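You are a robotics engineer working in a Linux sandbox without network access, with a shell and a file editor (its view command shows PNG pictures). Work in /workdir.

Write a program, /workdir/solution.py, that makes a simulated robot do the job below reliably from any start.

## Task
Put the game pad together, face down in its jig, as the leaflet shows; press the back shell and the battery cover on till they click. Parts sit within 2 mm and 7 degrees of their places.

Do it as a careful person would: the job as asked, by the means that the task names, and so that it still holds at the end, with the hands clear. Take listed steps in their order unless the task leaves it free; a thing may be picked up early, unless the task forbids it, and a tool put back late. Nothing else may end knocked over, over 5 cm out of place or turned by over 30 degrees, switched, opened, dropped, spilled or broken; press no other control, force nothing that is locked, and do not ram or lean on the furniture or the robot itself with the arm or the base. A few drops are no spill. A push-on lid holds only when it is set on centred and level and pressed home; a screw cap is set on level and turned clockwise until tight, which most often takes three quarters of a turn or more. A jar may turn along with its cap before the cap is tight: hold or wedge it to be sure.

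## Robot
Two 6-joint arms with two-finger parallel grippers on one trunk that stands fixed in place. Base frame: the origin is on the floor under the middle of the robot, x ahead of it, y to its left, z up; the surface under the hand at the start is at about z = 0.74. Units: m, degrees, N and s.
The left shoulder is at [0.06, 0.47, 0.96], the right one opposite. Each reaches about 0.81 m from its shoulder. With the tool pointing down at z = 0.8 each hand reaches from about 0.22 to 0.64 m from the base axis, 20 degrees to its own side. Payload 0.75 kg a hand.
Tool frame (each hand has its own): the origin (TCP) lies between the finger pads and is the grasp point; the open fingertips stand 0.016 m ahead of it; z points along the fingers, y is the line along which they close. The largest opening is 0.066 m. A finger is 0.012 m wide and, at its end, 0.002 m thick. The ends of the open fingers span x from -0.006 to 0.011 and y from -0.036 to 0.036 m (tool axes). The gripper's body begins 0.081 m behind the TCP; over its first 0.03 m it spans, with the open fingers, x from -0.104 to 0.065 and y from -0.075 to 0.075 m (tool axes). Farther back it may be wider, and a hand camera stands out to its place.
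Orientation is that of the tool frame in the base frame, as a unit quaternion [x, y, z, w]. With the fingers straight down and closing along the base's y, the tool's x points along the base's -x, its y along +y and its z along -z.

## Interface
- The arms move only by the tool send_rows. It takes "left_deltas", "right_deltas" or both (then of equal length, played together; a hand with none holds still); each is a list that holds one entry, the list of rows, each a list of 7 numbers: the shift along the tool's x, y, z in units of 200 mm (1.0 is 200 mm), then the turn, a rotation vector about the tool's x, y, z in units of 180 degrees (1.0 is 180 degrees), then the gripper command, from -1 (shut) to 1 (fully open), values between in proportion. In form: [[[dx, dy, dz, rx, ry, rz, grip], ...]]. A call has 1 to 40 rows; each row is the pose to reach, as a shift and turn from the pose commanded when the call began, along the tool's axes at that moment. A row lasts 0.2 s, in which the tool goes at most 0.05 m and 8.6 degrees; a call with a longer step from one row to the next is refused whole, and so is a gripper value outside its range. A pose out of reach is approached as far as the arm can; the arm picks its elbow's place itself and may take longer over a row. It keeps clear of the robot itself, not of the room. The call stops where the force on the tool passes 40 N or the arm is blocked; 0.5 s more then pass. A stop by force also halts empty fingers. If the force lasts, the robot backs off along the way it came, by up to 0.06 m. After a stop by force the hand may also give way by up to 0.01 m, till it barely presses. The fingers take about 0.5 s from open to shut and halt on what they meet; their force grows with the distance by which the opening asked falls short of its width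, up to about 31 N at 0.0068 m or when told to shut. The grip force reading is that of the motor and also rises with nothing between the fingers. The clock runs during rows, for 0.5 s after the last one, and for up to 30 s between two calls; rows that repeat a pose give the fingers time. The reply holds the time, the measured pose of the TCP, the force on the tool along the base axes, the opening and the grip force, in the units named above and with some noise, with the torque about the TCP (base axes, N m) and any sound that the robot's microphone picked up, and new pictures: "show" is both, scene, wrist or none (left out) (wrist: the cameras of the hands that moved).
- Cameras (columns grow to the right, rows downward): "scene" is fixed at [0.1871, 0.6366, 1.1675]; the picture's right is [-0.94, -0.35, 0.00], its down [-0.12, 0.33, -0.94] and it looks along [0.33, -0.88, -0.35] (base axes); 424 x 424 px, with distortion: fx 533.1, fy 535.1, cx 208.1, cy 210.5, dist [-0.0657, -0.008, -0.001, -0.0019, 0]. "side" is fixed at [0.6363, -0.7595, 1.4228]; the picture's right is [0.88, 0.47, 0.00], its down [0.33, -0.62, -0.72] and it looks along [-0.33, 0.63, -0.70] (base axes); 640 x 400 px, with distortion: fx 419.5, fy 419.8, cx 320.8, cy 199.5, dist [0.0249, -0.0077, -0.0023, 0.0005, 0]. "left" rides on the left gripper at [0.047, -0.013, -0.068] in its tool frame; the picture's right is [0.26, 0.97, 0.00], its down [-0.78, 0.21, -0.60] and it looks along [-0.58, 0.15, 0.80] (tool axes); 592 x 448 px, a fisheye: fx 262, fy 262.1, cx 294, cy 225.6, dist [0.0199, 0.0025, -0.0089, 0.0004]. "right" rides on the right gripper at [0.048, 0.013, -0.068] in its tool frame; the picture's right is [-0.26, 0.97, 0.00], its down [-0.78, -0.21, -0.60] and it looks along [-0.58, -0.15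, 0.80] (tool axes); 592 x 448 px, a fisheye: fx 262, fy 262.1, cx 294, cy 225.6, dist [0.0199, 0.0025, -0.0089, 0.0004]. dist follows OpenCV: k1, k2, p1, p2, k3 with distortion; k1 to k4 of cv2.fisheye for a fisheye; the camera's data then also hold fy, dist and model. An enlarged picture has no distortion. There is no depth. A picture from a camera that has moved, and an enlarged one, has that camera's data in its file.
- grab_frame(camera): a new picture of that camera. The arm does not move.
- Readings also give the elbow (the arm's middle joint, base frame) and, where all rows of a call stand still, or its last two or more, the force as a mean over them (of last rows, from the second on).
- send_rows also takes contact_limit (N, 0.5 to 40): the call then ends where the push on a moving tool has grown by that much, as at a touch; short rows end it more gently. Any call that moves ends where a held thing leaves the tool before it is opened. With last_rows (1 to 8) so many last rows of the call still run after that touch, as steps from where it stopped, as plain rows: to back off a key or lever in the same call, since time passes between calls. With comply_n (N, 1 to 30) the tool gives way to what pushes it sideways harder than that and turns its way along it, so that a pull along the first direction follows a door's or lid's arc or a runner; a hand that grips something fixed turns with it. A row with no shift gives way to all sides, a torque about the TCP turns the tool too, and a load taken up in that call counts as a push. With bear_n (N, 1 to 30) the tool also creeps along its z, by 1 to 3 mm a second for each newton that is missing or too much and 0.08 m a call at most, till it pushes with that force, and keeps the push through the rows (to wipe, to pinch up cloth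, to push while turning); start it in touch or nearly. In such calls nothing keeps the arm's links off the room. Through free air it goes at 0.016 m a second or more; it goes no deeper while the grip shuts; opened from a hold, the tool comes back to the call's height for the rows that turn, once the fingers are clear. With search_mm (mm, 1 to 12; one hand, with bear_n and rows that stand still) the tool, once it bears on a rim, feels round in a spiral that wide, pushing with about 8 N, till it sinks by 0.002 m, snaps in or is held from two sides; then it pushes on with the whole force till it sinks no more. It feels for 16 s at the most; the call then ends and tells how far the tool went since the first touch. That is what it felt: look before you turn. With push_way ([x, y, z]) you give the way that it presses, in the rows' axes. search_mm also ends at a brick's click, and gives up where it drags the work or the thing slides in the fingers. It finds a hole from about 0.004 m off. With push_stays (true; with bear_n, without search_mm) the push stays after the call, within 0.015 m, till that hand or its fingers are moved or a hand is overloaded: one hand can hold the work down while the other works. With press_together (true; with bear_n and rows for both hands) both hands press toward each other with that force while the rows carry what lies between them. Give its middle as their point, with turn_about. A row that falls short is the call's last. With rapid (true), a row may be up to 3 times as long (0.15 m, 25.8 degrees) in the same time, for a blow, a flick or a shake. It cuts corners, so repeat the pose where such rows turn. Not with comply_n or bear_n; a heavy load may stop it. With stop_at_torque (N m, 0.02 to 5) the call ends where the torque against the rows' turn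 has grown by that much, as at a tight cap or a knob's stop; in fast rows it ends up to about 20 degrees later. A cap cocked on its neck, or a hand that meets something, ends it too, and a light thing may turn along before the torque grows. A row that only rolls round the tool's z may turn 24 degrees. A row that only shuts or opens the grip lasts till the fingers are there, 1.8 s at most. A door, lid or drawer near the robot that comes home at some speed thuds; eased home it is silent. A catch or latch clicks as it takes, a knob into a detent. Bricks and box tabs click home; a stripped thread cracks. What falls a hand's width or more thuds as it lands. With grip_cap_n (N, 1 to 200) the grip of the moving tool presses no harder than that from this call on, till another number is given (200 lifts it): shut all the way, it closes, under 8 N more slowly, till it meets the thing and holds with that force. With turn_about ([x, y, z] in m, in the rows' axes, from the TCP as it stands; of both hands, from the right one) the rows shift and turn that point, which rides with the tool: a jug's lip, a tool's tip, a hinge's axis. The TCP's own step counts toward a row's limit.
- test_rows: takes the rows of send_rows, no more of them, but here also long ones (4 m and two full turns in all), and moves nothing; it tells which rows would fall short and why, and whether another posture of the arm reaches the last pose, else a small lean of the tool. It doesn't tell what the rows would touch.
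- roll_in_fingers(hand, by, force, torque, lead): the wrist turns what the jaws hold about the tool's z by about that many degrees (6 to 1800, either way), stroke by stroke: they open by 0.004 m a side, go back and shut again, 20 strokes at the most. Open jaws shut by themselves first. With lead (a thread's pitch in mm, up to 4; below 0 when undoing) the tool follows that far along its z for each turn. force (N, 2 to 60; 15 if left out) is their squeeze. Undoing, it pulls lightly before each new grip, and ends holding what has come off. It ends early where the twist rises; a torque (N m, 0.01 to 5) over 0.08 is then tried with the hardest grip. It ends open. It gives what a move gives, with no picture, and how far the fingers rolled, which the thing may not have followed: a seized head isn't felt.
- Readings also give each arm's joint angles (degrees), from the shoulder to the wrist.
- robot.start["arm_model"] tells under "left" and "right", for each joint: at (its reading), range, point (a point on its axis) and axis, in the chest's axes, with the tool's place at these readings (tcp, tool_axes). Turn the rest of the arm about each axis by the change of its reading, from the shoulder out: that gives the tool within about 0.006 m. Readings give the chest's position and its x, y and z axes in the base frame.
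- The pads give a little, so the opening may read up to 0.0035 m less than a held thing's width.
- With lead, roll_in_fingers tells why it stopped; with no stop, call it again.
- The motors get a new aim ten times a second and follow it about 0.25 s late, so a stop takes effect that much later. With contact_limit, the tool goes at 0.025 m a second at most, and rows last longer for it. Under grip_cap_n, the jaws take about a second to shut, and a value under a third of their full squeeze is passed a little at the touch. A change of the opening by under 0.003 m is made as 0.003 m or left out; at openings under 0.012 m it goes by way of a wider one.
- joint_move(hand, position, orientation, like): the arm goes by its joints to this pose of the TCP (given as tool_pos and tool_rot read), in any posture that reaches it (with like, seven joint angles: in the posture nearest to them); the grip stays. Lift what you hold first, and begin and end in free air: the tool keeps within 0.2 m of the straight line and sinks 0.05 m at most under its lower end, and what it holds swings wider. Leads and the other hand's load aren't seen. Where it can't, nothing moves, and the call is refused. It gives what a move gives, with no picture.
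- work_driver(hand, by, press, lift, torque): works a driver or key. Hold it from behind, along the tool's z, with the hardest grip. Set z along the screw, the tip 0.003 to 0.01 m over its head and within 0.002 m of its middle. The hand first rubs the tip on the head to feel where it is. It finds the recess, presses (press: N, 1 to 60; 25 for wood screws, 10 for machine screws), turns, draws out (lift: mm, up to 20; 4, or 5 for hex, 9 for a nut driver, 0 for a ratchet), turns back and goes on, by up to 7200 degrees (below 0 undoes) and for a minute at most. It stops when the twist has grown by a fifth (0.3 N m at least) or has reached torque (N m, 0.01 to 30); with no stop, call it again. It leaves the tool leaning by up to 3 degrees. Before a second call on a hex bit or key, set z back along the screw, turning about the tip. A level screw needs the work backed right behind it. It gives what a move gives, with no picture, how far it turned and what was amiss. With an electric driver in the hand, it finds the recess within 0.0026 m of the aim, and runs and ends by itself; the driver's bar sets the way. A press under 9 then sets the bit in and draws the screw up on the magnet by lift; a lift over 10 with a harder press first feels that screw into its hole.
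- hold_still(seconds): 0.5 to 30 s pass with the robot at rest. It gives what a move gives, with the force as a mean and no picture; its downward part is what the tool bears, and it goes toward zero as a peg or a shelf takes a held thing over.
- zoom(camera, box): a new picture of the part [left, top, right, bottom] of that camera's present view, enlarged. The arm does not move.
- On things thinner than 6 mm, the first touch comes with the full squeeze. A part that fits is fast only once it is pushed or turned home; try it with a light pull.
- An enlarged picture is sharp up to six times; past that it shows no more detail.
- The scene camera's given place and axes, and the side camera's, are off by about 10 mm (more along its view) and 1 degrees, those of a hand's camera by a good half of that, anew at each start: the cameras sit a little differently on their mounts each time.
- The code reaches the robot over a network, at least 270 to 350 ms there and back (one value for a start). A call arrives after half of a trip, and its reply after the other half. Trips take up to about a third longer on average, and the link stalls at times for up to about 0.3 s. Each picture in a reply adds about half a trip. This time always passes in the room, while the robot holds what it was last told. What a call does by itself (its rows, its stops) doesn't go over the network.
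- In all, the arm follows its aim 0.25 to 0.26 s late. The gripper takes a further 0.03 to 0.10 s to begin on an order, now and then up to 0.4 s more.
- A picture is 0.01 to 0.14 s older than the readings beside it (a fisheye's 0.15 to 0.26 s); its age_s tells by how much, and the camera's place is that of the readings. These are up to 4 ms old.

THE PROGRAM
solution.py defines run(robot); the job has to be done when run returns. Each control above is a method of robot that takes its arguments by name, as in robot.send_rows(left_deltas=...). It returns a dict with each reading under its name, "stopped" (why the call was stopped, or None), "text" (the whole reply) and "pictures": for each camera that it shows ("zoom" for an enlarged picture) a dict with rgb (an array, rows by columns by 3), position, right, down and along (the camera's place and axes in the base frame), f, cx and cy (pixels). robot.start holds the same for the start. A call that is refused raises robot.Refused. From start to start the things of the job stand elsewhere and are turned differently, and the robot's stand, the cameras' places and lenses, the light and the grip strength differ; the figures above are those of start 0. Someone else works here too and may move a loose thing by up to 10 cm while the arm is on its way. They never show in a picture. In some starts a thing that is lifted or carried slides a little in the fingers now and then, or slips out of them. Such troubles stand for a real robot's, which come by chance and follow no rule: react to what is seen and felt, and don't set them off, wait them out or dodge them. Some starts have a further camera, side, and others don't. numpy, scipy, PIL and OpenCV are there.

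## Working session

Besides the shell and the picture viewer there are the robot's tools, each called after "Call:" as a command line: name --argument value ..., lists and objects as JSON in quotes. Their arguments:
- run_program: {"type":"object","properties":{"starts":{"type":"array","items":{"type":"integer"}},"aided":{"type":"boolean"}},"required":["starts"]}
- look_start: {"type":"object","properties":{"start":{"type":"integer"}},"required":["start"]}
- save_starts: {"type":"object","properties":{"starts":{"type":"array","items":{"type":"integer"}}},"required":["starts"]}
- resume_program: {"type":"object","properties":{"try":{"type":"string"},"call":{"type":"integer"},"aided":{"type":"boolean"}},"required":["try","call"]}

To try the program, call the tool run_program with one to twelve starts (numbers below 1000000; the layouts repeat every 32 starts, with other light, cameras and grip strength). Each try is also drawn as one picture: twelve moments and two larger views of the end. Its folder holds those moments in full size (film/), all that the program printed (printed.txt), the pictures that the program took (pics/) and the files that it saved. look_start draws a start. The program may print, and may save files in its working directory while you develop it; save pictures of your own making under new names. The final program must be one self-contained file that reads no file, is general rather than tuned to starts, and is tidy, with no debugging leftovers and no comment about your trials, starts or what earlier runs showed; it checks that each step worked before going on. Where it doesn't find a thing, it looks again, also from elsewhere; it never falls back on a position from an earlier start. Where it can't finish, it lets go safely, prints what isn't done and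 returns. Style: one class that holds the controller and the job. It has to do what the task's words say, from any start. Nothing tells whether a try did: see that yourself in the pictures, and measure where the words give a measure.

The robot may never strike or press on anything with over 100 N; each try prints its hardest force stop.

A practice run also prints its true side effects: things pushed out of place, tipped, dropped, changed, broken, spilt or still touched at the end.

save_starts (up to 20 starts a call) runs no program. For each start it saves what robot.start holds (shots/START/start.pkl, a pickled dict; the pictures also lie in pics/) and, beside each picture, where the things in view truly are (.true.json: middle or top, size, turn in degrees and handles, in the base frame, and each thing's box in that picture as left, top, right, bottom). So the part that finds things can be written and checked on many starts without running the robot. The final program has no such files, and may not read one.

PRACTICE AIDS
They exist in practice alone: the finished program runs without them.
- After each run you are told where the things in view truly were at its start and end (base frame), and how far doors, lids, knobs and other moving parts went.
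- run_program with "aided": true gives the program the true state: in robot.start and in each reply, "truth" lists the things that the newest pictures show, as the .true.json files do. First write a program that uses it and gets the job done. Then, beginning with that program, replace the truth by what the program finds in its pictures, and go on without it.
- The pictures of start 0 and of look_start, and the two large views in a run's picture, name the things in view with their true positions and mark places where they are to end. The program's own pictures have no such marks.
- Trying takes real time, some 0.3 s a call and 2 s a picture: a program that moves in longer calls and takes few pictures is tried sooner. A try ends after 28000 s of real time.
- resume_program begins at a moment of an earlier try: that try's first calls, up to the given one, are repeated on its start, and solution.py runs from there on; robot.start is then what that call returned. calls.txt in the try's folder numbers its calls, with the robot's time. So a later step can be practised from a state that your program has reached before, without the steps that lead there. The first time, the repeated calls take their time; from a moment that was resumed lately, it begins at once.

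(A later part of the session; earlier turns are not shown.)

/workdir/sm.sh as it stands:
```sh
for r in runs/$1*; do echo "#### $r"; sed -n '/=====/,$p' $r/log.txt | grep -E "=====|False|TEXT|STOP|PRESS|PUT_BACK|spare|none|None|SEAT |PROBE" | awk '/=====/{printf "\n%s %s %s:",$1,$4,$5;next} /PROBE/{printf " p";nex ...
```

```bash
cd /workdir; sh sm.sh 025; for r in 0 14; do sed -n '/===== 9/,$p' runs/025_start$r/log.txt | grep -E "SEAT|BEAR|TEXT|PRESS|PROBE|HELD|PLAN" | cut -c1-140; done
```

```text
#### runs/025_start0

134.2 direction key: p p p p ok
196.5 start strip: p p p p p p p ok
286.9 orange button: p ok
322.8 orange button: p p ok
372.4 cream button: p p p ok p < 443.9 PRESS right False> ok
443.9 cream button: p p ok
484.9 rubber call: relay relay p p ok
565.8 rubber call: p ok
603.4 board call: relay p p p p p p p p ok
707.2 back shell: < 730.7 STOP stopped in row 6 (right hand): the held thing left the too> < 730.7 TEXT ['stopped in row 6 (right hand): the held thing left the t> < 730.7 HELD False 0.0 chg [ 0. 0. 0. 0. -0. -0.] [160.7 67.7 38.6 y> < 730.7 INSERT False> < 733.0 PUT_BACK> p ok < 784.6 TEXT ['heard: snap']> < 789.2 PRESS right True> < 789.2 SEAT back shell False [0.17 0.01 0.48 0.67 0.07 0.11]>
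#### runs/025_start1

130.7 direction key: p ok
166.9 start strip: p ok
206.3 orange button: p ok
242.9 orange button: p p p ok
298.7 cream button: p ok p < 348.8 PRESS right False> ok p < 359.7 PRESS right False> ok
359.7 cream button: p p p p ok
427.9 rubber call: relay relay p p ok
508.7 rubber call: relay relay p p ok
598.1 board call: relay relay p p p ok
695.6 back shell: p ok < 753.6 PRESS right False> ok < 765.6 TEXT ['heard: snap']> < 770.4 PRESS right True> ok
770.4 battery call: p ok
798.2 cover call: p ok < 853.2 TEXT ['heard: snap']> < 857.9 PRESS right True> ok < 872.0 PRESS right False> ok
872.0 end call:
#### runs/025_start14

135.5 direction key: p ok
179.2 start strip: p p p ok
235.9 orange button: p ok
271.6 orange button: p ok
317.9 cream button: p ok
363.9 cream button: p ok
406.6 rubber call: p p p p p p ok
496.3 rubber call: p ok
536.0 board call: p ok
589.5 back shell: p p ok < 671.8 PRESS left False> ok < 681.7 TEXT ['heard: snap']> < 686.4 PRESS left True> < 686.4 SEAT back shell False [-0.25 -0.24 -0.46 0.44 -0.39 0.04]>
#### runs/025_start8

140.5 direction key: p ok
186.1 start strip: p p p ok
236.0 orange button: p ok
274.7 orange button: p p ok
335.8 cream button: p ok p < 384.6 PRESS right False> ok
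384.6 cream button: p ok
418.8 rubber call: p p ok
479.1 rubber call: relay relay p p ok
557.8 board call: relay p ok
601.5 back shell: < 633.6 BEST_SEAT None> < 633.6 INSERT False> < 639.3 TEXT ['the right wrist leant on something, up to 17 N']> < 646.5 PUT_BACK> p ok < 704.3 PRESS right False> ok < 714.1 TEXT ['heard: snap']> < 719.0 PRESS right True> < 719.0 SEAT back shell False [-0.16 0.48 -0.17 -0.11 -0.13 0.03]>
 707.2 PLAN back shell [557.5 -348.8 741.0 y77.9 t0.0] right c1.1 w58 l6 tilt10 off [1. 0.] 
 712.1 PLAN back shell [559.7 -348.0 741.8 y78.1 t0.1] right c1.1 w58 l6 tilt10 off [1. 0.] 
 726.1 HELD True 57.6 chg [ 0.07 -0.2  -0.09 -0.12  0.08  0.08] [199.2 84.1 15.3 y167.9 t0.5]
 726.1 BEST_SEAT [0.0 0.0 19.0 y180.0 t0.0]
 730.7 TEXT ['stopped in row 6 (right hand): the held thing left the tool; the commanded pose is now the measured one']
 730.7 HELD False 0.0 chg [ 0.  0.  0.  0. -0. -0.] [160.7 67.7 38.6 y169.8 t0.3]
 733.0 PLAN back shell [559.7 -342.2 741.0 y78.2 t0.0] right c1.1 w58 l6 tilt10 off [1. 0.] 
 736.2 PLAN back shell [557.4 -347.2 741.5 y78.3 t0.1] right c1.1 w58 l6 tilt10 off [1. 0.] 
 748.0 HELD True 57.6 chg [ 0.53 -0.12 -0.22  0.18  0.2   0.09] [198.5 81.7 13.2 y168.0 t0.3]
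 748.0 BEST_SEAT [0.0 0.0 19.0 y180.0 t0.0]
 752.7 HELD True 57.6 chg [-0.03  0.    0.09  0.    0.03 -0.01] [0.7 0.1 30.2 y179.8 t0.2]
 764.5 PROBE 4 [0.62 0.46 0.72] [-0.17 -0.35  0.06]
 766.3 HELD True 57.6 chg [ 0.04 -0.   -0.1   0.02  0.24 -0.01] [-0.3 0.7 20.5 y-179.9 t0.2]
 771.4 SEAT back shell True [ 0.25 -0.42  1.46 -0.03  0.16  0.16]
 784.6 BEAR 18 [-4.3, -2.4, 20.9] [-1.84, -1.83, 17.01] [ 478.66 -148.15  773.88] aim [-0.16  0.37 19.34]
 784.6 TEXT ['heard: snap']
 789.2 PRESS right True
 789.2 SEAT back shell False [0.17 0.01 0.48 0.67 0.07 0.11]
 589.5 PLAN back shell [534.0 -126.7 740.7 y29.1 t0.0] right c11.3 w58 l6 tilt30 off [-27.   0.] 
 601.6 PLAN back shell [533.8 -126.9 741.2 y29.3 t0.1] right c11.3 w58 l6 tilt30 off [-27.   0.] 
 615.7 HELD True 57.5 chg [ 0.35  0.06 -0.06  0.14  0.07  0.17] [177.8 53.7 14.3 y119.5 t0.2]
 615.7 BEST_SEAT [0.0 0.0 19.0 y180.0 t0.0]
 622.2 HELD True 57.5 chg [ 0.21 -0.06  0.39  0.24  0.12  0.02] [0.1 0.2 30.1 y179.9 t0.3]
 630.9 PROBE 4 [0.24 0.55 2.78] [ 0.41  0.04 -0.45]
 632.8 HELD True 57.5 chg [-0.05 -0.02  0.02 -0.06  0.02 -0.  ] [-0.3 -0.1 29.2 y-179.7 t0.1]
 639.4 PROBE 4 [-0.28  0.39  0.33] [ 0.01  0.05 -0.28]
 641.2 HELD True 57.5 chg [-0.07  0.09 -0.39 -0.14 -0.06 -0.01] [-0.4 0.4 20.7 y-179.8 t0.1]
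 648.0 SEAT back shell True [ 0.69 -0.03  1.03 -0.24  0.1   0.24]
 667.3 BEAR 18 [-8.4, 8.5, 20.5] [-5.63, 5.58, 15.74] [487.33  42.5  776.06] aim [-2.5   2.51 22.43]
 671.8 PRESS left False
 671.8 SEAT back shell True [-0.45 -0.64  0.65  0.37 -0.45  0.41]
 681.7 BEAR 22 [-10.7, 10.3, 27.7] [-4.52, 4.87, 17.82] [488.78  40.81 775.49] aim [-4.09  4.2  22.44]
 681.7 TEXT ['heard: snap']
 686.4 PRESS left True
 686.4 SEAT back shell False [-0.25 -0.24 -0.46  0.44 -0.39  0.04]
```

```bash
cd /workdir && grep " cal " runs/025_start*/log.txt | awk 'NR%12==0' | cut -c1-140; sed -n '/===== 0/,/===== 2/p' runs/025_start0/log.txt | grep -E "SEAT|PROBE|HELD|  cr|front" | cut -c1-125 | awk '/  cr/{p=$0;next} {if(p&&/PROBE/)print p;p="";print}'; sed -n '/===== 9/,/PUT_BACK/p' runs/025_start8/log.txt | cut -c1-150
```

```text
runs/025_start0/log.txt: 121.1 cal [ 475.62 -149.93  741.05] rms [0.23 0.15 0.19 0.09 0.08 0.05]
runs/025_start1/log.txt: 116.5 cal [ 570.25 -101.29  740.61] rms [0.23 0.24 0.22 0.06 0.06 0.05]
runs/025_start14/log.txt: 120.8 cal [479.42  50.16 740.68] rms [0.23 0.21 0.27 0.12 0.09 0.04]
runs/025_start8/log.txt: 125.3 cal [524.56  -0.54 741.36] rms [0.22 0.18 0.14 0.08 0.07 0.03]
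 152.3 HELD True 29.8 chg [-0.05 -0.04 -0.17  0.38 -0.49  0.03] [187.0 -29.1 15.4 y59.2 t0.7]
 152.3 BEST_SEAT [-42.0 0.0 7.5 y90.0 t0.0]
 156.8 HELD True 29.8 chg [ 0.08 -0.04 -0.03  0.39 -0.02  0.28] [-39.2 -1.4 20.8 y89.7 t0.7]
 156.8 fit20 v30 front shell m0.98 t1.00 d [0.1  0.54 0.13] [ 0.   -0.05  0.04]
 161.7   cr 4 [-0.06 -0.3  -1.21] [ 0.14 -0.24 -0.03]
 163.7 PROBE 4 [0.69 0.75 2.  ] [ 0.25 -0.52 -0.01]
 165.7 HELD True 29.8 chg [-0.05  0.01  0.09 -0.23  0.03 -0.09] [-41.1 1.8 21.4 y90.1 t0.1]
 165.7 fit22 v31 front shell m0.99 t0.95 d [0.1  0.34 0.  ] [-0.02 -0.05 -0.06]
 171.9   cr 3 [ 0.07 -0.15 -0.9 ] [-0.28  0.31  0.11]
 174.0 PROBE 4 [-0.14 -0.48  2.87] [-0.29  0.31  0.17]
 175.8 HELD True 29.8 chg [ 0.08 -0.02 -0.15  0.36 -0.18  0.12] [-41.3 -0.8 21.4 y90.1 t0.3]
 175.8 fit24 v32 front shell m0.99 t1.00 d [-0.16  0.42  0.01] [ 0.02 -0.05  0.01]
 180.1   cr 3 [0.53 0.02 0.72] [ 0.31 -0.31 -0.03]
 182.4 PROBE 4 [1.09 0.3  3.39] [ 0.27 -0.46  0.03]
 184.2 HELD True 29.8 chg [-0.09  0.03  0.18 -0.41 -0.05 -0.18] [-41.1 1.5 22.3 y90.3 t0.3]
 184.2 fit26 v33 front shell m0.98 t0.97 d [-0.16  0.43 -0.02] [-0.01 -0.01 -0.04]
 187.1   cr 4 [-0.48  0.03 -0.43] [-0.73  0.18  0.11]
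 189.4 PROBE 4 [ 0.51 -0.46  0.26] [-0.63  0.13  0.06]
 191.6 HELD True 29.8 chg [-0.01  0.02 -0.04 -0.07  0.   -0.09] [-41.8 0.5 9.5 y89.8 t0.2]
 196.5 fit28 v35 front shell m0.99 t1.00 d [0.38 0.85 0.12] [ 0.05 -0.08  0.1 ]
 196.5 SEAT direction key True [-0.01 -0.32 -0.18 -0.05  0.13 -0.05]
 214.1 HELD True 31.0 chg [-1.45  0.03 -2.04 -1.94 -0.32  0.86] [-159.7 -175.1 15.9 y112.3 t2.1]
 214.1 BEST_SEAT [0.0 -6.0 7.8 y0.0 t0.0]
 221.7 HELD True 31.0 chg [ 0.07 -0.03 -0.02 -0.14 -0.06 -0.12] [0.1 -6.4 24.2 y-0.0 t0.1]
 221.7 fit35 v39 front shell m0.88 t1.00 d [0.08 0.19 0.06] [ 0.04  0.08 -0.05]
 228.4   cr 4 [-0.12  0.45 -0.32] [-0.15 -0.23  0.04]
 230.6 PROBE 4 [0.51 1.14 3.3 ] [-0.25 -0.44  0.14]
 232.4 HELD True 31.0 chg [ 0.   -0.01  0.   -0.32 -0.01 -0.17] [-0.5 -6.0 21.7 y0.2 t0.3]
 232.4 fit37 v40 front shell m0.87 t1.00 d [-0.06  0.12 -0.02] [0.1  0.08 0.09]
 235.5   cr 4 [-0.45 -0.03  0.54] [0.   0.15 0.06]
 237.8 PROBE 4 [0.77 1.43 3.26] [-0.28 -0.16  0.13]
 239.6 HELD True 31.0 chg [ 0.04  0.02 -0.05  0.05  0.1  -0.02] [1.0 -6.7 21.3 y0.1 t0.1]
 239.6 fit39 v41 front shell m0.87 t1.00 d [ 0.07 -0.34  0.15] [ 0.02  0.06 -0.04]
 245.9   cr 3 [ 0.13  0.29 -0.44] [ 0.07 -0.16  0.21]
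 248.2 PROBE 4 [0.36 1.48 3.64] [-0.11 -0.22  0.01]
 250.0 HELD True 31.0 chg [-0.03 -0.02  0.04 -0.07 -0.12 -0.01] [-0.0 -6.9 21.2 y0.1 t0.1]
 250.0 fit41 v42 front shell m0.87 t1.00 d [ 0.24 -0.11  0.03] [0.05 0.07 0.07]
 254.7   cr 3 [-0.41 -0.04 -0.6 ] [ 0.1  -0.02 -0.  ]
 256.8 PROBE 4 [1.   0.3  2.98] [ 0.02 -0.4   0.1 ]
 258.6 HELD True 31.0 chg [-0.02 -0.    0.04 -0.1  -0.01 -0.06] [-0.5 -4.4 22.9 y0.1 t0.5]
 258.6 fit43 v43 front shell m0.91 t1.00 d [0.17 0.07 0.3 ] [ 0.04  0.06 -0.04]
 263.8   cr 4 [ 0.34 -0.25  0.9 ] [-0.21  0.19 -0.09]
 266.0 PROBE 4 [1.88 1.61 3.08] [-0.72 -0.23 -0.02]
 267.8 HELD True 31.0 chg [ 0.03  0.01 -0.06 -0.02  0.04  0.01] [0.1 -6.0 22.2 y-0.1 t0.0]
 267.8 fit45 v44 front shell m0.87 t1.00 d [ 0.17 -0.16  0.02] [ 0.03  0.09 -0.03]
 270.9   cr 4 [-0.41 -0.4  -0.07] [ 0.45  0.23 -0.28]
 273.2 PROBE 4 [0.9  0.71 3.38] [ 0.17 -0.08 -0.03]
 275.1 HELD True 31.0 chg [ 0.03 -0.   -0.03 -0.2   0.12 -0.13] [0.9 -7.1 21.2 y0.0 t0.2]
 275.1 fit47 v45 front shell m0.86 t1.00 d [ 0.15 -0.    0.17] [ 0.04  0.07 -0.01]
 278.1   cr 4 [-0.3  -0.27 -0.76] [-0.04  0.06 -0.04]
 280.1 PROBE 4 [0.42 0.45 1.47] [-0.23 -0.06 -0.08]
 282.0 HELD True 31.0 chg [-1.09  0.01  1.49  0.43 -1.66  0.32] [-0.2 -4.1 13.1 y-0.3 t1.8]
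 286.9 fit49 v47 front shell m0.85 t1.00 d [ 0.33 -0.16  0.09] [ 0.02  0.03 -0.01]
 286.9 SEAT start strip True [-0.26  0.33  0.57  1.77 -0.04 -0.13]
 601.5 ===== 9 back shell call 278
 601.5 PLAN back shell [613.2 -144.4 741.4 y-90.0 t0.0] right c18.5 w58 l6 tilt40 off [26. -0.] 
 609.8   mv l [310. 330. 931.] err [-0.27 -1.33  0.91] [ 0.28 -0.13 -0.05] F [0.1, -2.0, 0.1] rch 342
 616.5   mv r [ 613. -171.  822.] err [-1.02  0.1  -1.58] [-0.31  0.31  0.05] F [-10.7, -3.2, -1.6] rch 576
 616.5 fit153 v94 back shell m0.96 t1.00 d [-0.76  2.11  0.88] [ 0.04 -0.11  0.09]
 616.5 EXAMINE True [615.3 -143.6 742.2 y-89.9 t0.1]
 616.5 PLAN back shell [615.3 -143.6 742.2 y-89.9 t0.1] right c19.2 w58 l6 tilt40 off [26. -0.] 
 619.9   mv r [ 615. -170.  768.] err [ 0.77 -0.28  1.95] [ 0.19  0.07 -0.04] F [-15.6, -4.8, 0.7] rch 578
 619.9 fit154 v95 back shell m0.90 t1.00 d [ 0.14  0.18 -0.41] [ 0.06 -0.07 -0.01]
 623.6   mv r [ 615. -170.  751.] err [0.74 0.74 1.46] [ 0.25 -0.01 -0.14] F [4.2, 1.7, -0.5] rch 579
 625.4   cr 4 [-0.57 -0.87 -2.32] [-0.16  0.59 -0.07]
 627.3   cr 4 [-1.47 -0.57 -4.39] [-0.14  0.43  0.25]
 629.6   cr 4 [ 0.03 -0.48  0.59] [ 0.16  0.35 -0.03]
 631.3 SET_GRIP 0 -> 57.4 15.4
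 633.6   mv r [ 616. -170.  767.] err [-1.1  -0.41 -2.22] [-0.34  0.07  0.03] F [4.1, 1.2, -1.7] rch 578
 633.6 fit155 v96 back shell m0.84 t1.00 d [0.1  0.09 0.41] [ 0.02  0.18 -0.12]
 633.6 fit156 v96 back shell m0.82 t0.95 d [ 1.86 -0.14 -0.07] [-0.16 -2.5   0.38]
 633.6 fit157 v96 back shell m0.79 t0.47 d [ 0.26  0.62 -0.15] [ 0.14 -0.59 -0.98]
 633.6 fit158 v96 back shell m0.84 t1.00 d [1.96 0.1  2.7 ] [ 0.1   0.22 -0.15]
 633.6 fit159 v96 back shell m0.92 t0.86 d [ 0.33  0.25 -0.61] [-0.37 -0.46 -0.53]
 633.6 HELD True 57.4 chg [ 0.46 -0.06 -0.1   0.22 30.46  0.62] [151.5 91.2 1.5 y0.2 t30.6]
 633.6 PICK_UP True
 633.6 BEST_SEAT None
 633.6 INSERT False
 639.3 TEXT ['the right wrist leant on something, up to 17 N']
 639.3   mv r [ 490. -247.  760.] err [ 8.26 -2.08  7.11] [ 1.17 -0.19 -1.11] F [7.8, -0.2, 2.2] rch 451
 639.3 fit160 v97 back shell m0.90 t0.91 d [-0.53 -0.61 -1.35] [-0.15 -0.68  1.26]
 639.3 HELD True 57.4 chg [ 0.75  0.    0.97 -1.25  0.67 -0.29] [221.1 -24.7 13.9 y0.9 t1.4]
 642.3   mv r [ 490. -247.  771.] err [-0.17 -0.24 -2.24] [-0.09  0.17  0.18] F [-3.5, -0.5, 0.0] rch 443
 646.5   mv r [ 490. -247.  791.] err [-0.51 -0.42 -1.85] [-0.08  0.35 -0.05] F [-4.8, -0.2, 0.1] rch 437
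 646.5 PUT_BACK
```

View /workdir/runs/025_start8/film.png

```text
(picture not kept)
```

```bash
cd /workdir && ls && wc -l core.py dev.py && sed -n 1,420p core.py
```

```text
__pycache__
bundle.py
cmpv.py
col.py
core.py
dev.py
fm.py
lg.sh
lib0.py
mont.py
old
pics
reach.py
runs
shots
sm.sh
solution.py
start0
t1.py
t10.py
t2.py
t3.py
t4.py
t5.py
t6.py
t7.py
t8.py
t9.py
tru.py
two.py
 1208 core.py
  121 dev.py
 1329 total
"""Put the game pad together in its jig.

Lengths are in millimetres. A pose is a 4 x 4 matrix; a part's frame lies in the middle of its
underside, with x along its length and z up. A hand's frame lies between the ends of its
fingers, with the axes of the tool.
"""
from types import SimpleNamespace as Record

import cv2
import numpy as np
from numpy.linalg import inv, norm
from scipy import ndimage
from scipy.optimize import least_squares
from scipy.spatial import ConvexHull
from scipy.spatial.transform import Rotation


# ---------------------------------------------------------------------------- geometry

def rotation(vector):
    return cv2.Rodrigues(np.array(vector, float))[0]


def pose(position=(0, 0, 0), axes=np.eye(3)):
    matrix = np.eye(4)
    matrix[:3, :3], matrix[:3, 3] = axes, position
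    return matrix


def flat(x=0, y=0, z=0, yaw=0):
    """A level pose, turned by yaw degrees."""
    return pose((x, y, z), rotation((0, 0, np.radians(yaw))))


def downward(position, heading, tilt):
    """A hand pose with the fingers leaning from straight down toward the heading."""
    return flat(*position, heading) @ pose(axes=rotation((0, -np.radians(tilt), 0)) @ np.diag([-1.0, 1.0, -1.0]))


def step(change):
    """The pose for a small shift and rotation vector."""
    return pose(change[:3], rotation(change[3:]))


def difference(start, end):
    """The shift and rotation vector from start to end, in the axes of start."""
    relative = inv(start) @ end
    return np.r_[relative[:3, 3], Rotation.from_matrix(relative[:3, :3]).as_rotvec()]


def apply(matrix, points):
    return points @ matrix[:3, :3].T + matrix[:3, 3]


def spread(x, y, z, tilt, yaw, pitch=None):
    """The covariance of a pose from its standard deviations in millimetres and degrees."""
    return np.diag(np.r_[x, y, z, np.radians([tilt, pitch or tilt, yaw])] ** 2)


def carry_spread(covariance, placed):
    """The covariance of a pose in its own axes, from that of the frame in which it is placed."""
    back = placed[:3, :3].T
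    adjoint = np.block([[back, back @ np.cross(placed[:3, 3], np.eye(3))], [np.zeros((3, 3)), back]])
    return adjoint @ covariance @ adjoint.T


def lean(matrix):
    """By how many degrees a pose's z leans from the upright."""
    return np.degrees(np.arccos(np.clip(matrix[..., 2, 2], -1, 1)))


def wrap(angle):
    return (angle + np.pi) % (2 * np.pi) - np.pi


def ramp(value, low, high):
    return np.clip((value - low) / (high - low), 0, 1)


def outline(length, width, radius, z, at=(0, 0), corner_points=9):
    """The points of a level rectangle with round corners."""
    points = []
    for quarter, signs in enumerate([(1, 1), (-1, 1), (-1, -1), (1, -1)]):
        angles = (quarter + np.linspace(0, 1, corner_points)) * np.pi / 2
        centre = np.multiply(signs, (length / 2 - radius, width / 2 - radius)) + at
        points.append(centre + radius * np.c_[np.cos(angles), np.sin(angles)])
    points = np.vstack(points)
    return np.c_[points, np.full(len(points), z)]


def circle(radius, z, at=(0, 0)):
    return outline(2 * radius, 2 * radius, radius, z, at)


def solid(*outlines, hollow=False):
    """The convex body round some outlines. A hollow one hides nothing."""
    points = np.vstack(outlines)
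    planes = np.unique(ConvexHull(points).equations.round(5), axis=0)
    return Record(points=points, planes=planes, hollow=hollow)


def block(length, width, radius, bottom, top, at=(0, 0), bevels=(0, 0), corner_points=9, hollow=False):
    """An upright body, bevelled at the bottom and at the top."""
    levels = [(bevels[0], bottom), (0, bottom + bevels[0]), (0, top - bevels[1]), (bevels[1], top)]
    return solid(*[outline(length - 2 * inset, width - 2 * inset, max(radius - inset, 0.3 * radius), z, at,
                           corner_points) for inset, z in levels], hollow=hollow)


def peg(radius, bottom, top, at=(0, 0), bevels=(0, 0)):
    return block(2 * radius, 2 * radius, radius, bottom, top, at, bevels)


# ---------------------------------------------------------------------------- the parts

PINS = [(-24, -18), (24, -18), (-60, 18), (60, 18)]
CATCHES = [(14, 3, (0, -26)), (14, 3, (0, 26)), (3, 14, (-70, 0)), (3, 14, (70, 0))]
DIAMOND = np.array([(12, 0), (0, 12), (-12, 0), (0, -12)])
CROSS = [(x, y) for a, b in [(1, 0), (0, 1), (-1, 0), (0, -1)]
         for x, y in np.array([(13.88, -4.88), (13.88, 4.88), (4.88, 4.88)]) @ [(a, b), (-b, a)]]


# Solids give a part's outline. Marks are borders of its colour and creases are other sharp edges.
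SHAPES = {
    'front shell': Record(
        size=(146, 58, 19),
        solids=[block(146, 58, 14.1, 14.9, 19, hollow=True)]
        + [solid(circle(1.5, 18.7, at), circle(1.5, 25.5, at), circle(0.6, 28, at)) for at in PINS],
        marks=[circle(5.64, 16, at) for at in DIAMOND + (42, 0)] + [circle(3.87, 16, (x, -6)) for x in (-9, 9)]
        + [np.array([(x - 42, y, 16) for x, y in CROSS])],
        creases=[outline(142, 54, 12.1, 19)]),
    'button': Record(
        size=(13, 13, 11.5), marks=[], creases=[circle(6.57, 11)],
        solids=[peg(6.57, 8.7, 11.5, bevels=(0, 0.5)), peg(5.27, 0, 8.7, bevels=(1.2, 0))]),
    'key': Record(
        size=(31, 31, 11.5), marks=[], creases=[circle(15.55, 10.8)],
        solids=[peg(15.55, 8.5, 11.5, bevels=(0, 0.7))]
        + [block(*sides, 0.1, 0, 8.5, bevels=(0.9, 0), corner_points=2) for sides in [(27.1, 9.1), (9.1, 27.1)]]),
    'strip': Record(
        size=(32, 11, 10.4), marks=[], creases=[outline(31.9, 10.85, 3, 10.1)],
        solids=[block(31.9, 10.85, 3, 8.2, 10.4, bevels=(0, 0.3))]
        + [peg(3.55, 0, 8.2, (x, 0), bevels=(0.6, 0)) for x in (-9, 9)]),
    'rubber': Record(
        size=(44, 44, 4), solids=[block(43.9, 43.9, 5.1, 0, 2.45)], creases=[outline(43.9, 43.9, 5.1, 2.45)],
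        marks=[circle(2.62, 3.25, at) for at in DIAMOND] + [circle(2, 2.45, (x, -x)) for x in (-18, 18)]),
    'board': Record(
        size=(132, 46, 7), solids=[block(132.1, 45.9, 6, 0.9, 1.5)], creases=[],
        marks=[circle(2, 1.5, at) for at in PINS]),
    'back shell': Record(
        size=(146, 58, 18),
        solids=[block(146, 58, 14.1, 0, 13.7, bevels=(0, 0.3)), block(46, 29.9, 2, 13.7, 18, hollow=True)],
        marks=[outline(5.1, 6.1, 0.1, 13.9, (x, 0)) for x in (-6.5, 6.5)], creases=[outline(42, 26, 0.3, 18)]),
    'battery': Record(
        size=(41, 25, 9), marks=[], creases=[],
        solids=[block(40.75, 24.8, 0.9, 0, 9, bevels=(0.7, 0.7), corner_points=2)]),
    'cover': Record(
        size=(50, 34, 12), marks=[], creases=[], solids=[block(50.3, 34.3, 2.6, 0, 11.9, bevels=(0, 0.8))]),
}

# What each kind of part looks like: its shape and its colour.
KINDS = {
    'front shell': ('front shell', 'teal'), 'direction key': ('key', 'dark'), 'start strip': ('strip', 'dark'),
    'orange button': ('button', 'orange'), 'cream button': ('button', 'cream'), 'rubber': ('rubber', 'white'),
    'board': ('board', 'green'), 'back shell': ('back shell', 'teal'), 'battery': ('battery', 'yellow'),
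    'cover': ('cover', 'teal'),
}

# The jig with the front shell in it, from the outside in, for keeping the fingers clear.
JIG = [outline(193.5, 79.2, 2, 4.8), outline(158.8, 70.8, 18, 14.9), outline(146, 58, 14, 19), outline(142, 54, 12, 16),
       *[outline(length, width, 0.5, 23, at) for length, width, at in CATCHES], *[circle(1.5, 28, at) for at in PINS]]

FLOOR = block(146, 58, 14, 1, 16)

# How each shape may be gripped: the force, the heights of the fingertips in its frame (the first is
# preferred) and the grips, each as the hand's heading, the width between the fingers and a shift along the heading.
ALL_ROUND = range(0, 360, 15)
GRIPS = {
    'button': (24, (7.5, 8.7), [(heading, 13, 0) for heading in ALL_ROUND]),
    'key': (24, (7.3, 8.5), [(heading, 31, 0) for heading in ALL_ROUND]),
    'strip': (24, (6.5, 8), [(heading, 32, shift) for heading in (90, 270) for shift in (0, 2.5)]),
    'rubber': (12, (-2, 0), [(heading, 44, shift) for heading in (0, 90, 180, 270) for shift in (0, -8)]),
    'board': (16, (-2, 0), [(heading, 46, shift) for heading in (0, 180) for shift in (18, -18, -35)]),
    'back shell': (16, (6,), [(heading, 58, shift) for heading in (0, 180) for shift in (0, -15, -30)]),
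    'battery': (16, (4.5,), [(0, 25, 0), (90, 41, 0), (180, 25, 0), (270, 41, 0)]),
    'cover': (12, (5,), [(0, 34, 0), (90, 50, 0), (180, 34, 0), (270, 50, 0)]),
}

# Where each shape may be pressed on.
PRESS_SPOTS = {
    'button': [(0, 0, 11.5)], 'key': [(0, 0, 11.5)], 'strip': [(-7, 0, 10.4), (7, 0, 10.4)],
    'rubber': [(-10, 10, 2.5), (10, -10, 2.5)], 'board': [(-48, -4, 1.5), (48, -4, 1.5)],
    'back shell': [(0, 0, 13.9), (-50, 0, 13.7), (50, 0, 13.7)], 'battery': [(-10, 0, 9), (10, 0, 9)],
    'cover': [(0, 0, 11.9), (-14, 0, 11.9), (14, 0, 11.9)],
}

# The leaflet's steps: the part, what it goes onto, its seat there, the turns at which it fits
# and how far above the seat it begins to engage.
STEPS = [Record(kind=kind, base=base, seat=seat, turns=turns, entry=entry) for kind, base, seat, turns, entry in [
    ('direction key', 'front shell', flat(-42, 0, 7.5), (0, 90, 180, 270), 8.5),
    ('start strip', 'front shell', flat(0, -6, 7.8), (0, 180), 8.2),
    ('orange button', 'front shell', flat(30, 0, 7.4), ALL_ROUND, 8.6),
    ('orange button', 'front shell', flat(42, -12, 7.4), ALL_ROUND, 8.6),
    ('cream button', 'front shell', flat(42, 12, 7.4), ALL_ROUND, 8.6),
    ('cream button', 'front shell', flat(54, 0, 7.4), ALL_ROUND, 8.6),
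    ('rubber', 'front shell', flat(-42, 0, 19), (0, 180), 9),
    ('rubber', 'front shell', flat(42, 0, 19), (90, 270), 9),
    ('board', 'front shell', flat(0, 0, 23), (0,), 5),
    ('back shell', 'front shell', flat(0, 0, 19), (0, 180), 4.5),
    ('battery', 'back shell', flat(0, 0, 13.9), (0, 180), 4.1),
    ('cover', 'back shell', flat(0, 0, 13.7), (0, 180), 4.5),
]]

TABLE_HEIGHT = 740.0
REST_HEIGHT = 13.5
MAP_CORNER, MAP_SIZE = np.array([200, -560]), (600, 1120)    # the top view: 1 mm a cell, rows along x
JOINTS = [0, 1, 3, 4, 5, 6]                                  # the readings that belong to real joints
SHOULDER, WRIST = 1, [3, 4, 5]
FULL_OPENING = 66.0
WRIST_TO_TIPS = 216.0
ARM_LENGTH = 606.0
PICK_GAP, RELEASE_GAP = 9.0, 4.0                             # how much wider than a part the fingers open
GOOD_MATCH = 0.84
RELAY_COST = 9.0
MAX_REACH = 585.0                                            # from the shoulder to the wrist


class GamePadAssembler:
    """Controls both arms and does the job."""

    def __init__(self, robot):
        self.robot = robot
        self.arms = [self.describe_arm(name) for name in ('left', 'right')]
        self.table = TABLE_HEIGHT
        self.shell = None       # the front shell's record, as for a part
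        self.parts = []         # the loose ones
        self.fitted = []
        self.sightings = []     # (arm, joint angles, pose of the shell in the camera's frame)
        self.clutter = None     # how high things beside the free table may stand, per map cell

    # ------------------------------------------------------------------------ kinematics

    def describe_arm(self, name):
        start = self.robot.start
        model, chest = start['arm_model'][name], np.array(start['chest position'])
        axes = np.array(model['axis'])[JOINTS]
        points = (np.array(model['point'])[JOINTS] + chest) * 1000
        arm = Record(
            name=name, side=1 if name == 'left' else -1, axes=axes / norm(axes, axis=1)[:, None], points=points,
            shoulder=points[1], zero=np.radians(model['at'])[JOINTS], limits=np.radians(model['range'])[JOINTS],
            home=pose((model['tcp'] + chest) * 1000, Rotation.from_matrix(np.transpose(model['tool_axes'])).as_matrix()),
            aim=None, grip=FULL_OPENING, bias=np.zeros(6), slack=np.zeros(6), errors=np.zeros(12), white=None)
        self.read(arm, start)
        picture = start['pictures'][name]
        camera = Rotation.from_matrix(np.transpose([picture['right'], picture['down'], picture['along']]))
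        arm.mount = inv(self.forward(arm, arm.q)[0]) @ pose(np.multiply(picture['position'], 1000), camera.as_matrix())
        arm.tips = inv(arm.mount) @ flat(3, 0, 16)
        return arm

    @staticmethod
    def forward(arm, q):
        """The tool's pose and Jacobian at the given joint readings."""
        chain, axes, points = np.eye(4), [], []
        for axis, point, angle in zip(arm.axes, arm.points, q - arm.zero):
            axes.append(chain[:3, :3] @ axis)
            points.append(apply(chain, point))
            turn = rotation(axis * angle)
            chain = chain @ pose(point - turn @ point, turn)
        tool = chain @ arm.home
        return tool, np.vstack([np.cross(axes, tool[:3, 3] - points).T, np.transpose(axes)])

    def tool_error(self, arm, q, goal):
        tool, jacobian = self.forward(arm, q)
        turn = Rotation.from_matrix(goal[:3, :3] @ tool[:3, :3].T).as_rotvec()
        return np.r_[goal[:3, 3] - tool[:3, 3], turn], jacobian

    def inverse(self, arm, goal, q):
        for _ in range(30):
            error, jacobian = self.tool_error(arm, q, goal)
            if norm(error[:3]) < 0.005 and norm(error[3:]) < 2e-5:
                return q
            change = np.linalg.lstsq(jacobian, error, rcond=1e-6)[0]
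            q = q + change * min(1, 0.2 / np.abs(change).max())
        raise RuntimeError('a pose is out of reach')

    def camera_pose(self, arm, q, errors=None):
        """Where the hand camera truly is, given the errors of the joints' zeros and of its mount."""
        errors = arm.errors if errors is None else errors
        return self.forward(arm, q + errors[:6])[0] @ arm.mount @ step(errors[6:])

    def hand_pose(self, arm):
        return self.camera_pose(arm, arm.q) @ arm.tips

    def joints_for(self, arm, hand, near):
        tool = hand @ inv(arm.mount @ step(arm.errors[6:]) @ arm.tips)
        q = self.inverse(arm, tool, near + arm.errors[:6]) - arm.errors[:6]
        if (q < arm.limits[:, 0]).any() or (q > arm.limits[:, 1]).any():
            raise RuntimeError('a pose is beyond the range of a joint')
        return q

    @staticmethod
    def reach(arm, hands):
        """How far the wrist is from the shoulder at these hand poses."""
        return norm(hands[..., :3, 3] - WRIST_TO_TIPS * hands[..., :3, 2] - arm.shoulder, axis=-1)

    @staticmethod
    def bearings(arm, hands):
        """The direction from the shoulder to the hand, and the hand's heading from that direction."""
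        azimuth = np.arctan2(hands[..., 1, 3] - arm.shoulder[1], hands[..., 0, 3] - arm.shoulder[0])
        return azimuth, wrap(np.arctan2(-hands[..., 0, 1], hands[..., 1, 1]) - azimuth)

    def strain(self, arm, hands, leeway=0):
        """How awkward the hand poses are for the arm; infinite where it must not go."""
        reach, turn = self.reach(arm, hands), np.degrees(self.bearings(arm, hands)[1])
        wrist = hands[..., :3, 3] - WRIST_TO_TIPS * hands[..., :3, 2] - arm.shoulder
        out = norm(wrist[..., :2], axis=-1)
        droop = np.arccos(np.clip(reach / ARM_LENGTH, 0, 1)) - np.arctan2(wrist[..., 2], out)
        outward = (wrist[..., :2] * hands[..., :2, 2]).sum(-1) / out
        bend = np.degrees(np.arctan2(-hands[..., 2, 2], outward) - droop)
        cost = ((reach - 520).clip(0) / 20) ** 2 + (turn / 80) ** 2 + ((25 - bend).clip(0) / 10) ** 2
        return np.where((reach < MAX_REACH + leeway) & (np.abs(turn) < 135 + leeway) & (bend > 10 - leeway / 2) & (bend < 100), cost, np.inf)

    # ------------------------------------------------------------------------ motion

    def read(self, arm, reply):
        """Take the arm's state from a reply. The joint and tool readings together beat their rounding."""
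        q = np.radians(reply[f'{arm.name}_joint angles'])[JOINTS]
        tool = pose(np.multiply(reply[f'{arm.name}_tool_pos'], 1000),
                    Rotation.from_quat(reply[f'{arm.name}_tool_rot']).as_matrix())
        error, jacobian = self.tool_error(arm, q, tool)
        weights = 1 / np.repeat([0.1, 7e-4], 3)
        system = np.vstack([jacobian * weights[:, None], np.eye(6) / 5.5e-4])
        arm.q = q + np.linalg.lstsq(system, np.r_[error * weights, np.zeros(6)], rcond=None)[0]
        arm.opening = reply[f'{arm.name}_opening'] * 1000

    def dead_band(self, arm, q):
        """How far each joint sags from its aim, and how far the aim must lead to overcome its friction."""
        lever = norm((self.forward(arm, q)[0][:3, 3] - arm.shoulder)[:2]) / 1000
        sag = np.radians([0, 2.8 * lever, 0.32, 0, 0.07, 0]) + arm.bias
        return sag, np.radians([0.16, 0.55 + 1.3 * lever, 0.47, 0.1, 0.2, 0.15]) + arm.slack

    def take_aim(self, arm):
        """Command the arm to stay where it is, so that the commanded pose is known."""
        arm.aim = self.forward(arm, arm.q - self.dead_band(arm, arm.q)[0])[0]
        self.read(arm, self.robot.joint_move(hand=arm.name, position=(arm.aim[:3, 3] / 1000).tolist(),
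                                             orientation=Rotation.from_matrix(arm.aim[:3, :3]).as_quat().tolist()))

    def send(self, arm, aims, **options):
        """Play the tool poses as rows. Returns the last reply; a stop drops the rows after it."""
        rows = []
        for aim in aims:
            last = rows[-1] if rows else arm.aim
            change = difference(last, aim)
            count = int(max(norm(change[:3]) / 45, norm(change[3:]) / 0.14)) + 1
            rows += [last @ step(change * (i + 1) / count) for i in range(count)]
        for batch in np.array_split(rows, -(-len(rows) // 40)):
            deltas = [[*(difference(arm.aim, row) / np.repeat([200, np.pi], 3)).tolist(),
                       2 * float(arm.grip) / FULL_OPENING - 1] for row in batch]
            reply = self.robot.send_rows(**{f'{arm.name}_deltas': [deltas]}, **options)
            self.read(arm, reply)
            arm.aim = batch[-1]
            astray = difference(self.forward(arm, arm.q)[0], arm.aim)
            if reply['stopped'] or norm(astray[:3]) > 60 or norm(astray[3:]) > 0.25:
                self.take_aim(arm)
                break
        return reply

    def route(self, arm, waypoints, pace):
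        """Joint angles along straight lines through the hand poses, at most pace apart."""
        path, start = [arm.q], self.hand_pose(arm)
        for end in waypoints:
            swing = sum(self.bearings(arm, end)) - sum(self.bearings(arm, start))
            tilt = difference(start, pose(axes=rotation((0, 0, -swing))) @ end)[3:]
            shift = end[:3, 3] - start[:3, 3]
            count = int(1.5 * max(norm(shift) / pace, abs(swing) / 0.12, norm(tilt) / 0.09)) + 1
            for share in (1 - np.cos(np.linspace(0, np.pi, count + 1)[1:])) / 2:
                axes = rotation((0, 0, swing * share)) @ start[:3, :3] @ rotation(tilt * share)
                q = self.joints_for(arm, pose(start[:3, 3] + shift * share, axes), path[-1])
                path += list(np.linspace(path[-1], q, int(np.abs(q - path[-1]).max() / 0.2) + 2)[1:])
            start = end
        return path

    def follow(self, arm, path, touching):
        """Take the joints along a path.

        The aim leads each joint by its friction. At the end it goes to the middle of the dead
        band, where the joint does not creep. Free moves also refine the dead band's model.
        """
        aims, lead = [], np.zeros(6)
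        for before, q in zip(path, path[1:]):
            sag, band = self.dead_band(arm, q)
            lead = np.clip(lead + 15 * (q - before), -band, band)
            if not aims:
                aims.append(before - sag + 0.8 * lead)
            aims.append(q - sag + lead)
        aims += [aims[-1], path[-1] - sag]
        reply = self.send(arm, [self.forward(arm, q)[0] for q in aims])
        if not touching and not reply['stopped']:
            miss = np.clip(arm.q - path[-1], -0.006, 0.006)
            arm.bias += 0.15 * miss
            arm.slack = np.clip(arm.slack - 0.05 * miss * lead / band, -0.001, 0.003)
        return reply

    def move(self, arm, *waypoints, pace=35, touching=False):
        return self.follow(arm, self.route(arm, waypoints, pace), touching)

    def creep(self, arm, goal, point, joints, touching=False):
        """Make a small move with only some joints, while friction holds the others.

        The point that rides with the hand goes where the goal pose has it. The wrist alone
        cannot set its height.
        """
        hand = self.hand_pose(arm)
        now = apply(hand @ inv(goal), point)
        tool, jacobian = self.forward(arm, arm.q + arm.errors[:6])
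        jacobian[:3] += np.cross(jacobian[3:].T, now - tool[:3, 3]).T
        error = np.r_[point - now, hand[:3, :3] @ difference(hand, goal)[3:]]
        weights = np.array([1, 1, SHOULDER in joints, 12, 12, 60])
        change = np.zeros(6)
        change[joints] = np.linalg.lstsq((jacobian[:, joints].T * weights).T, error * weights, rcond=None)[0]
        return self.follow(arm, list(np.linspace(arm.q, arm.q + change, int(norm(error[:3]) / 1.5) + 2)), touching)
```

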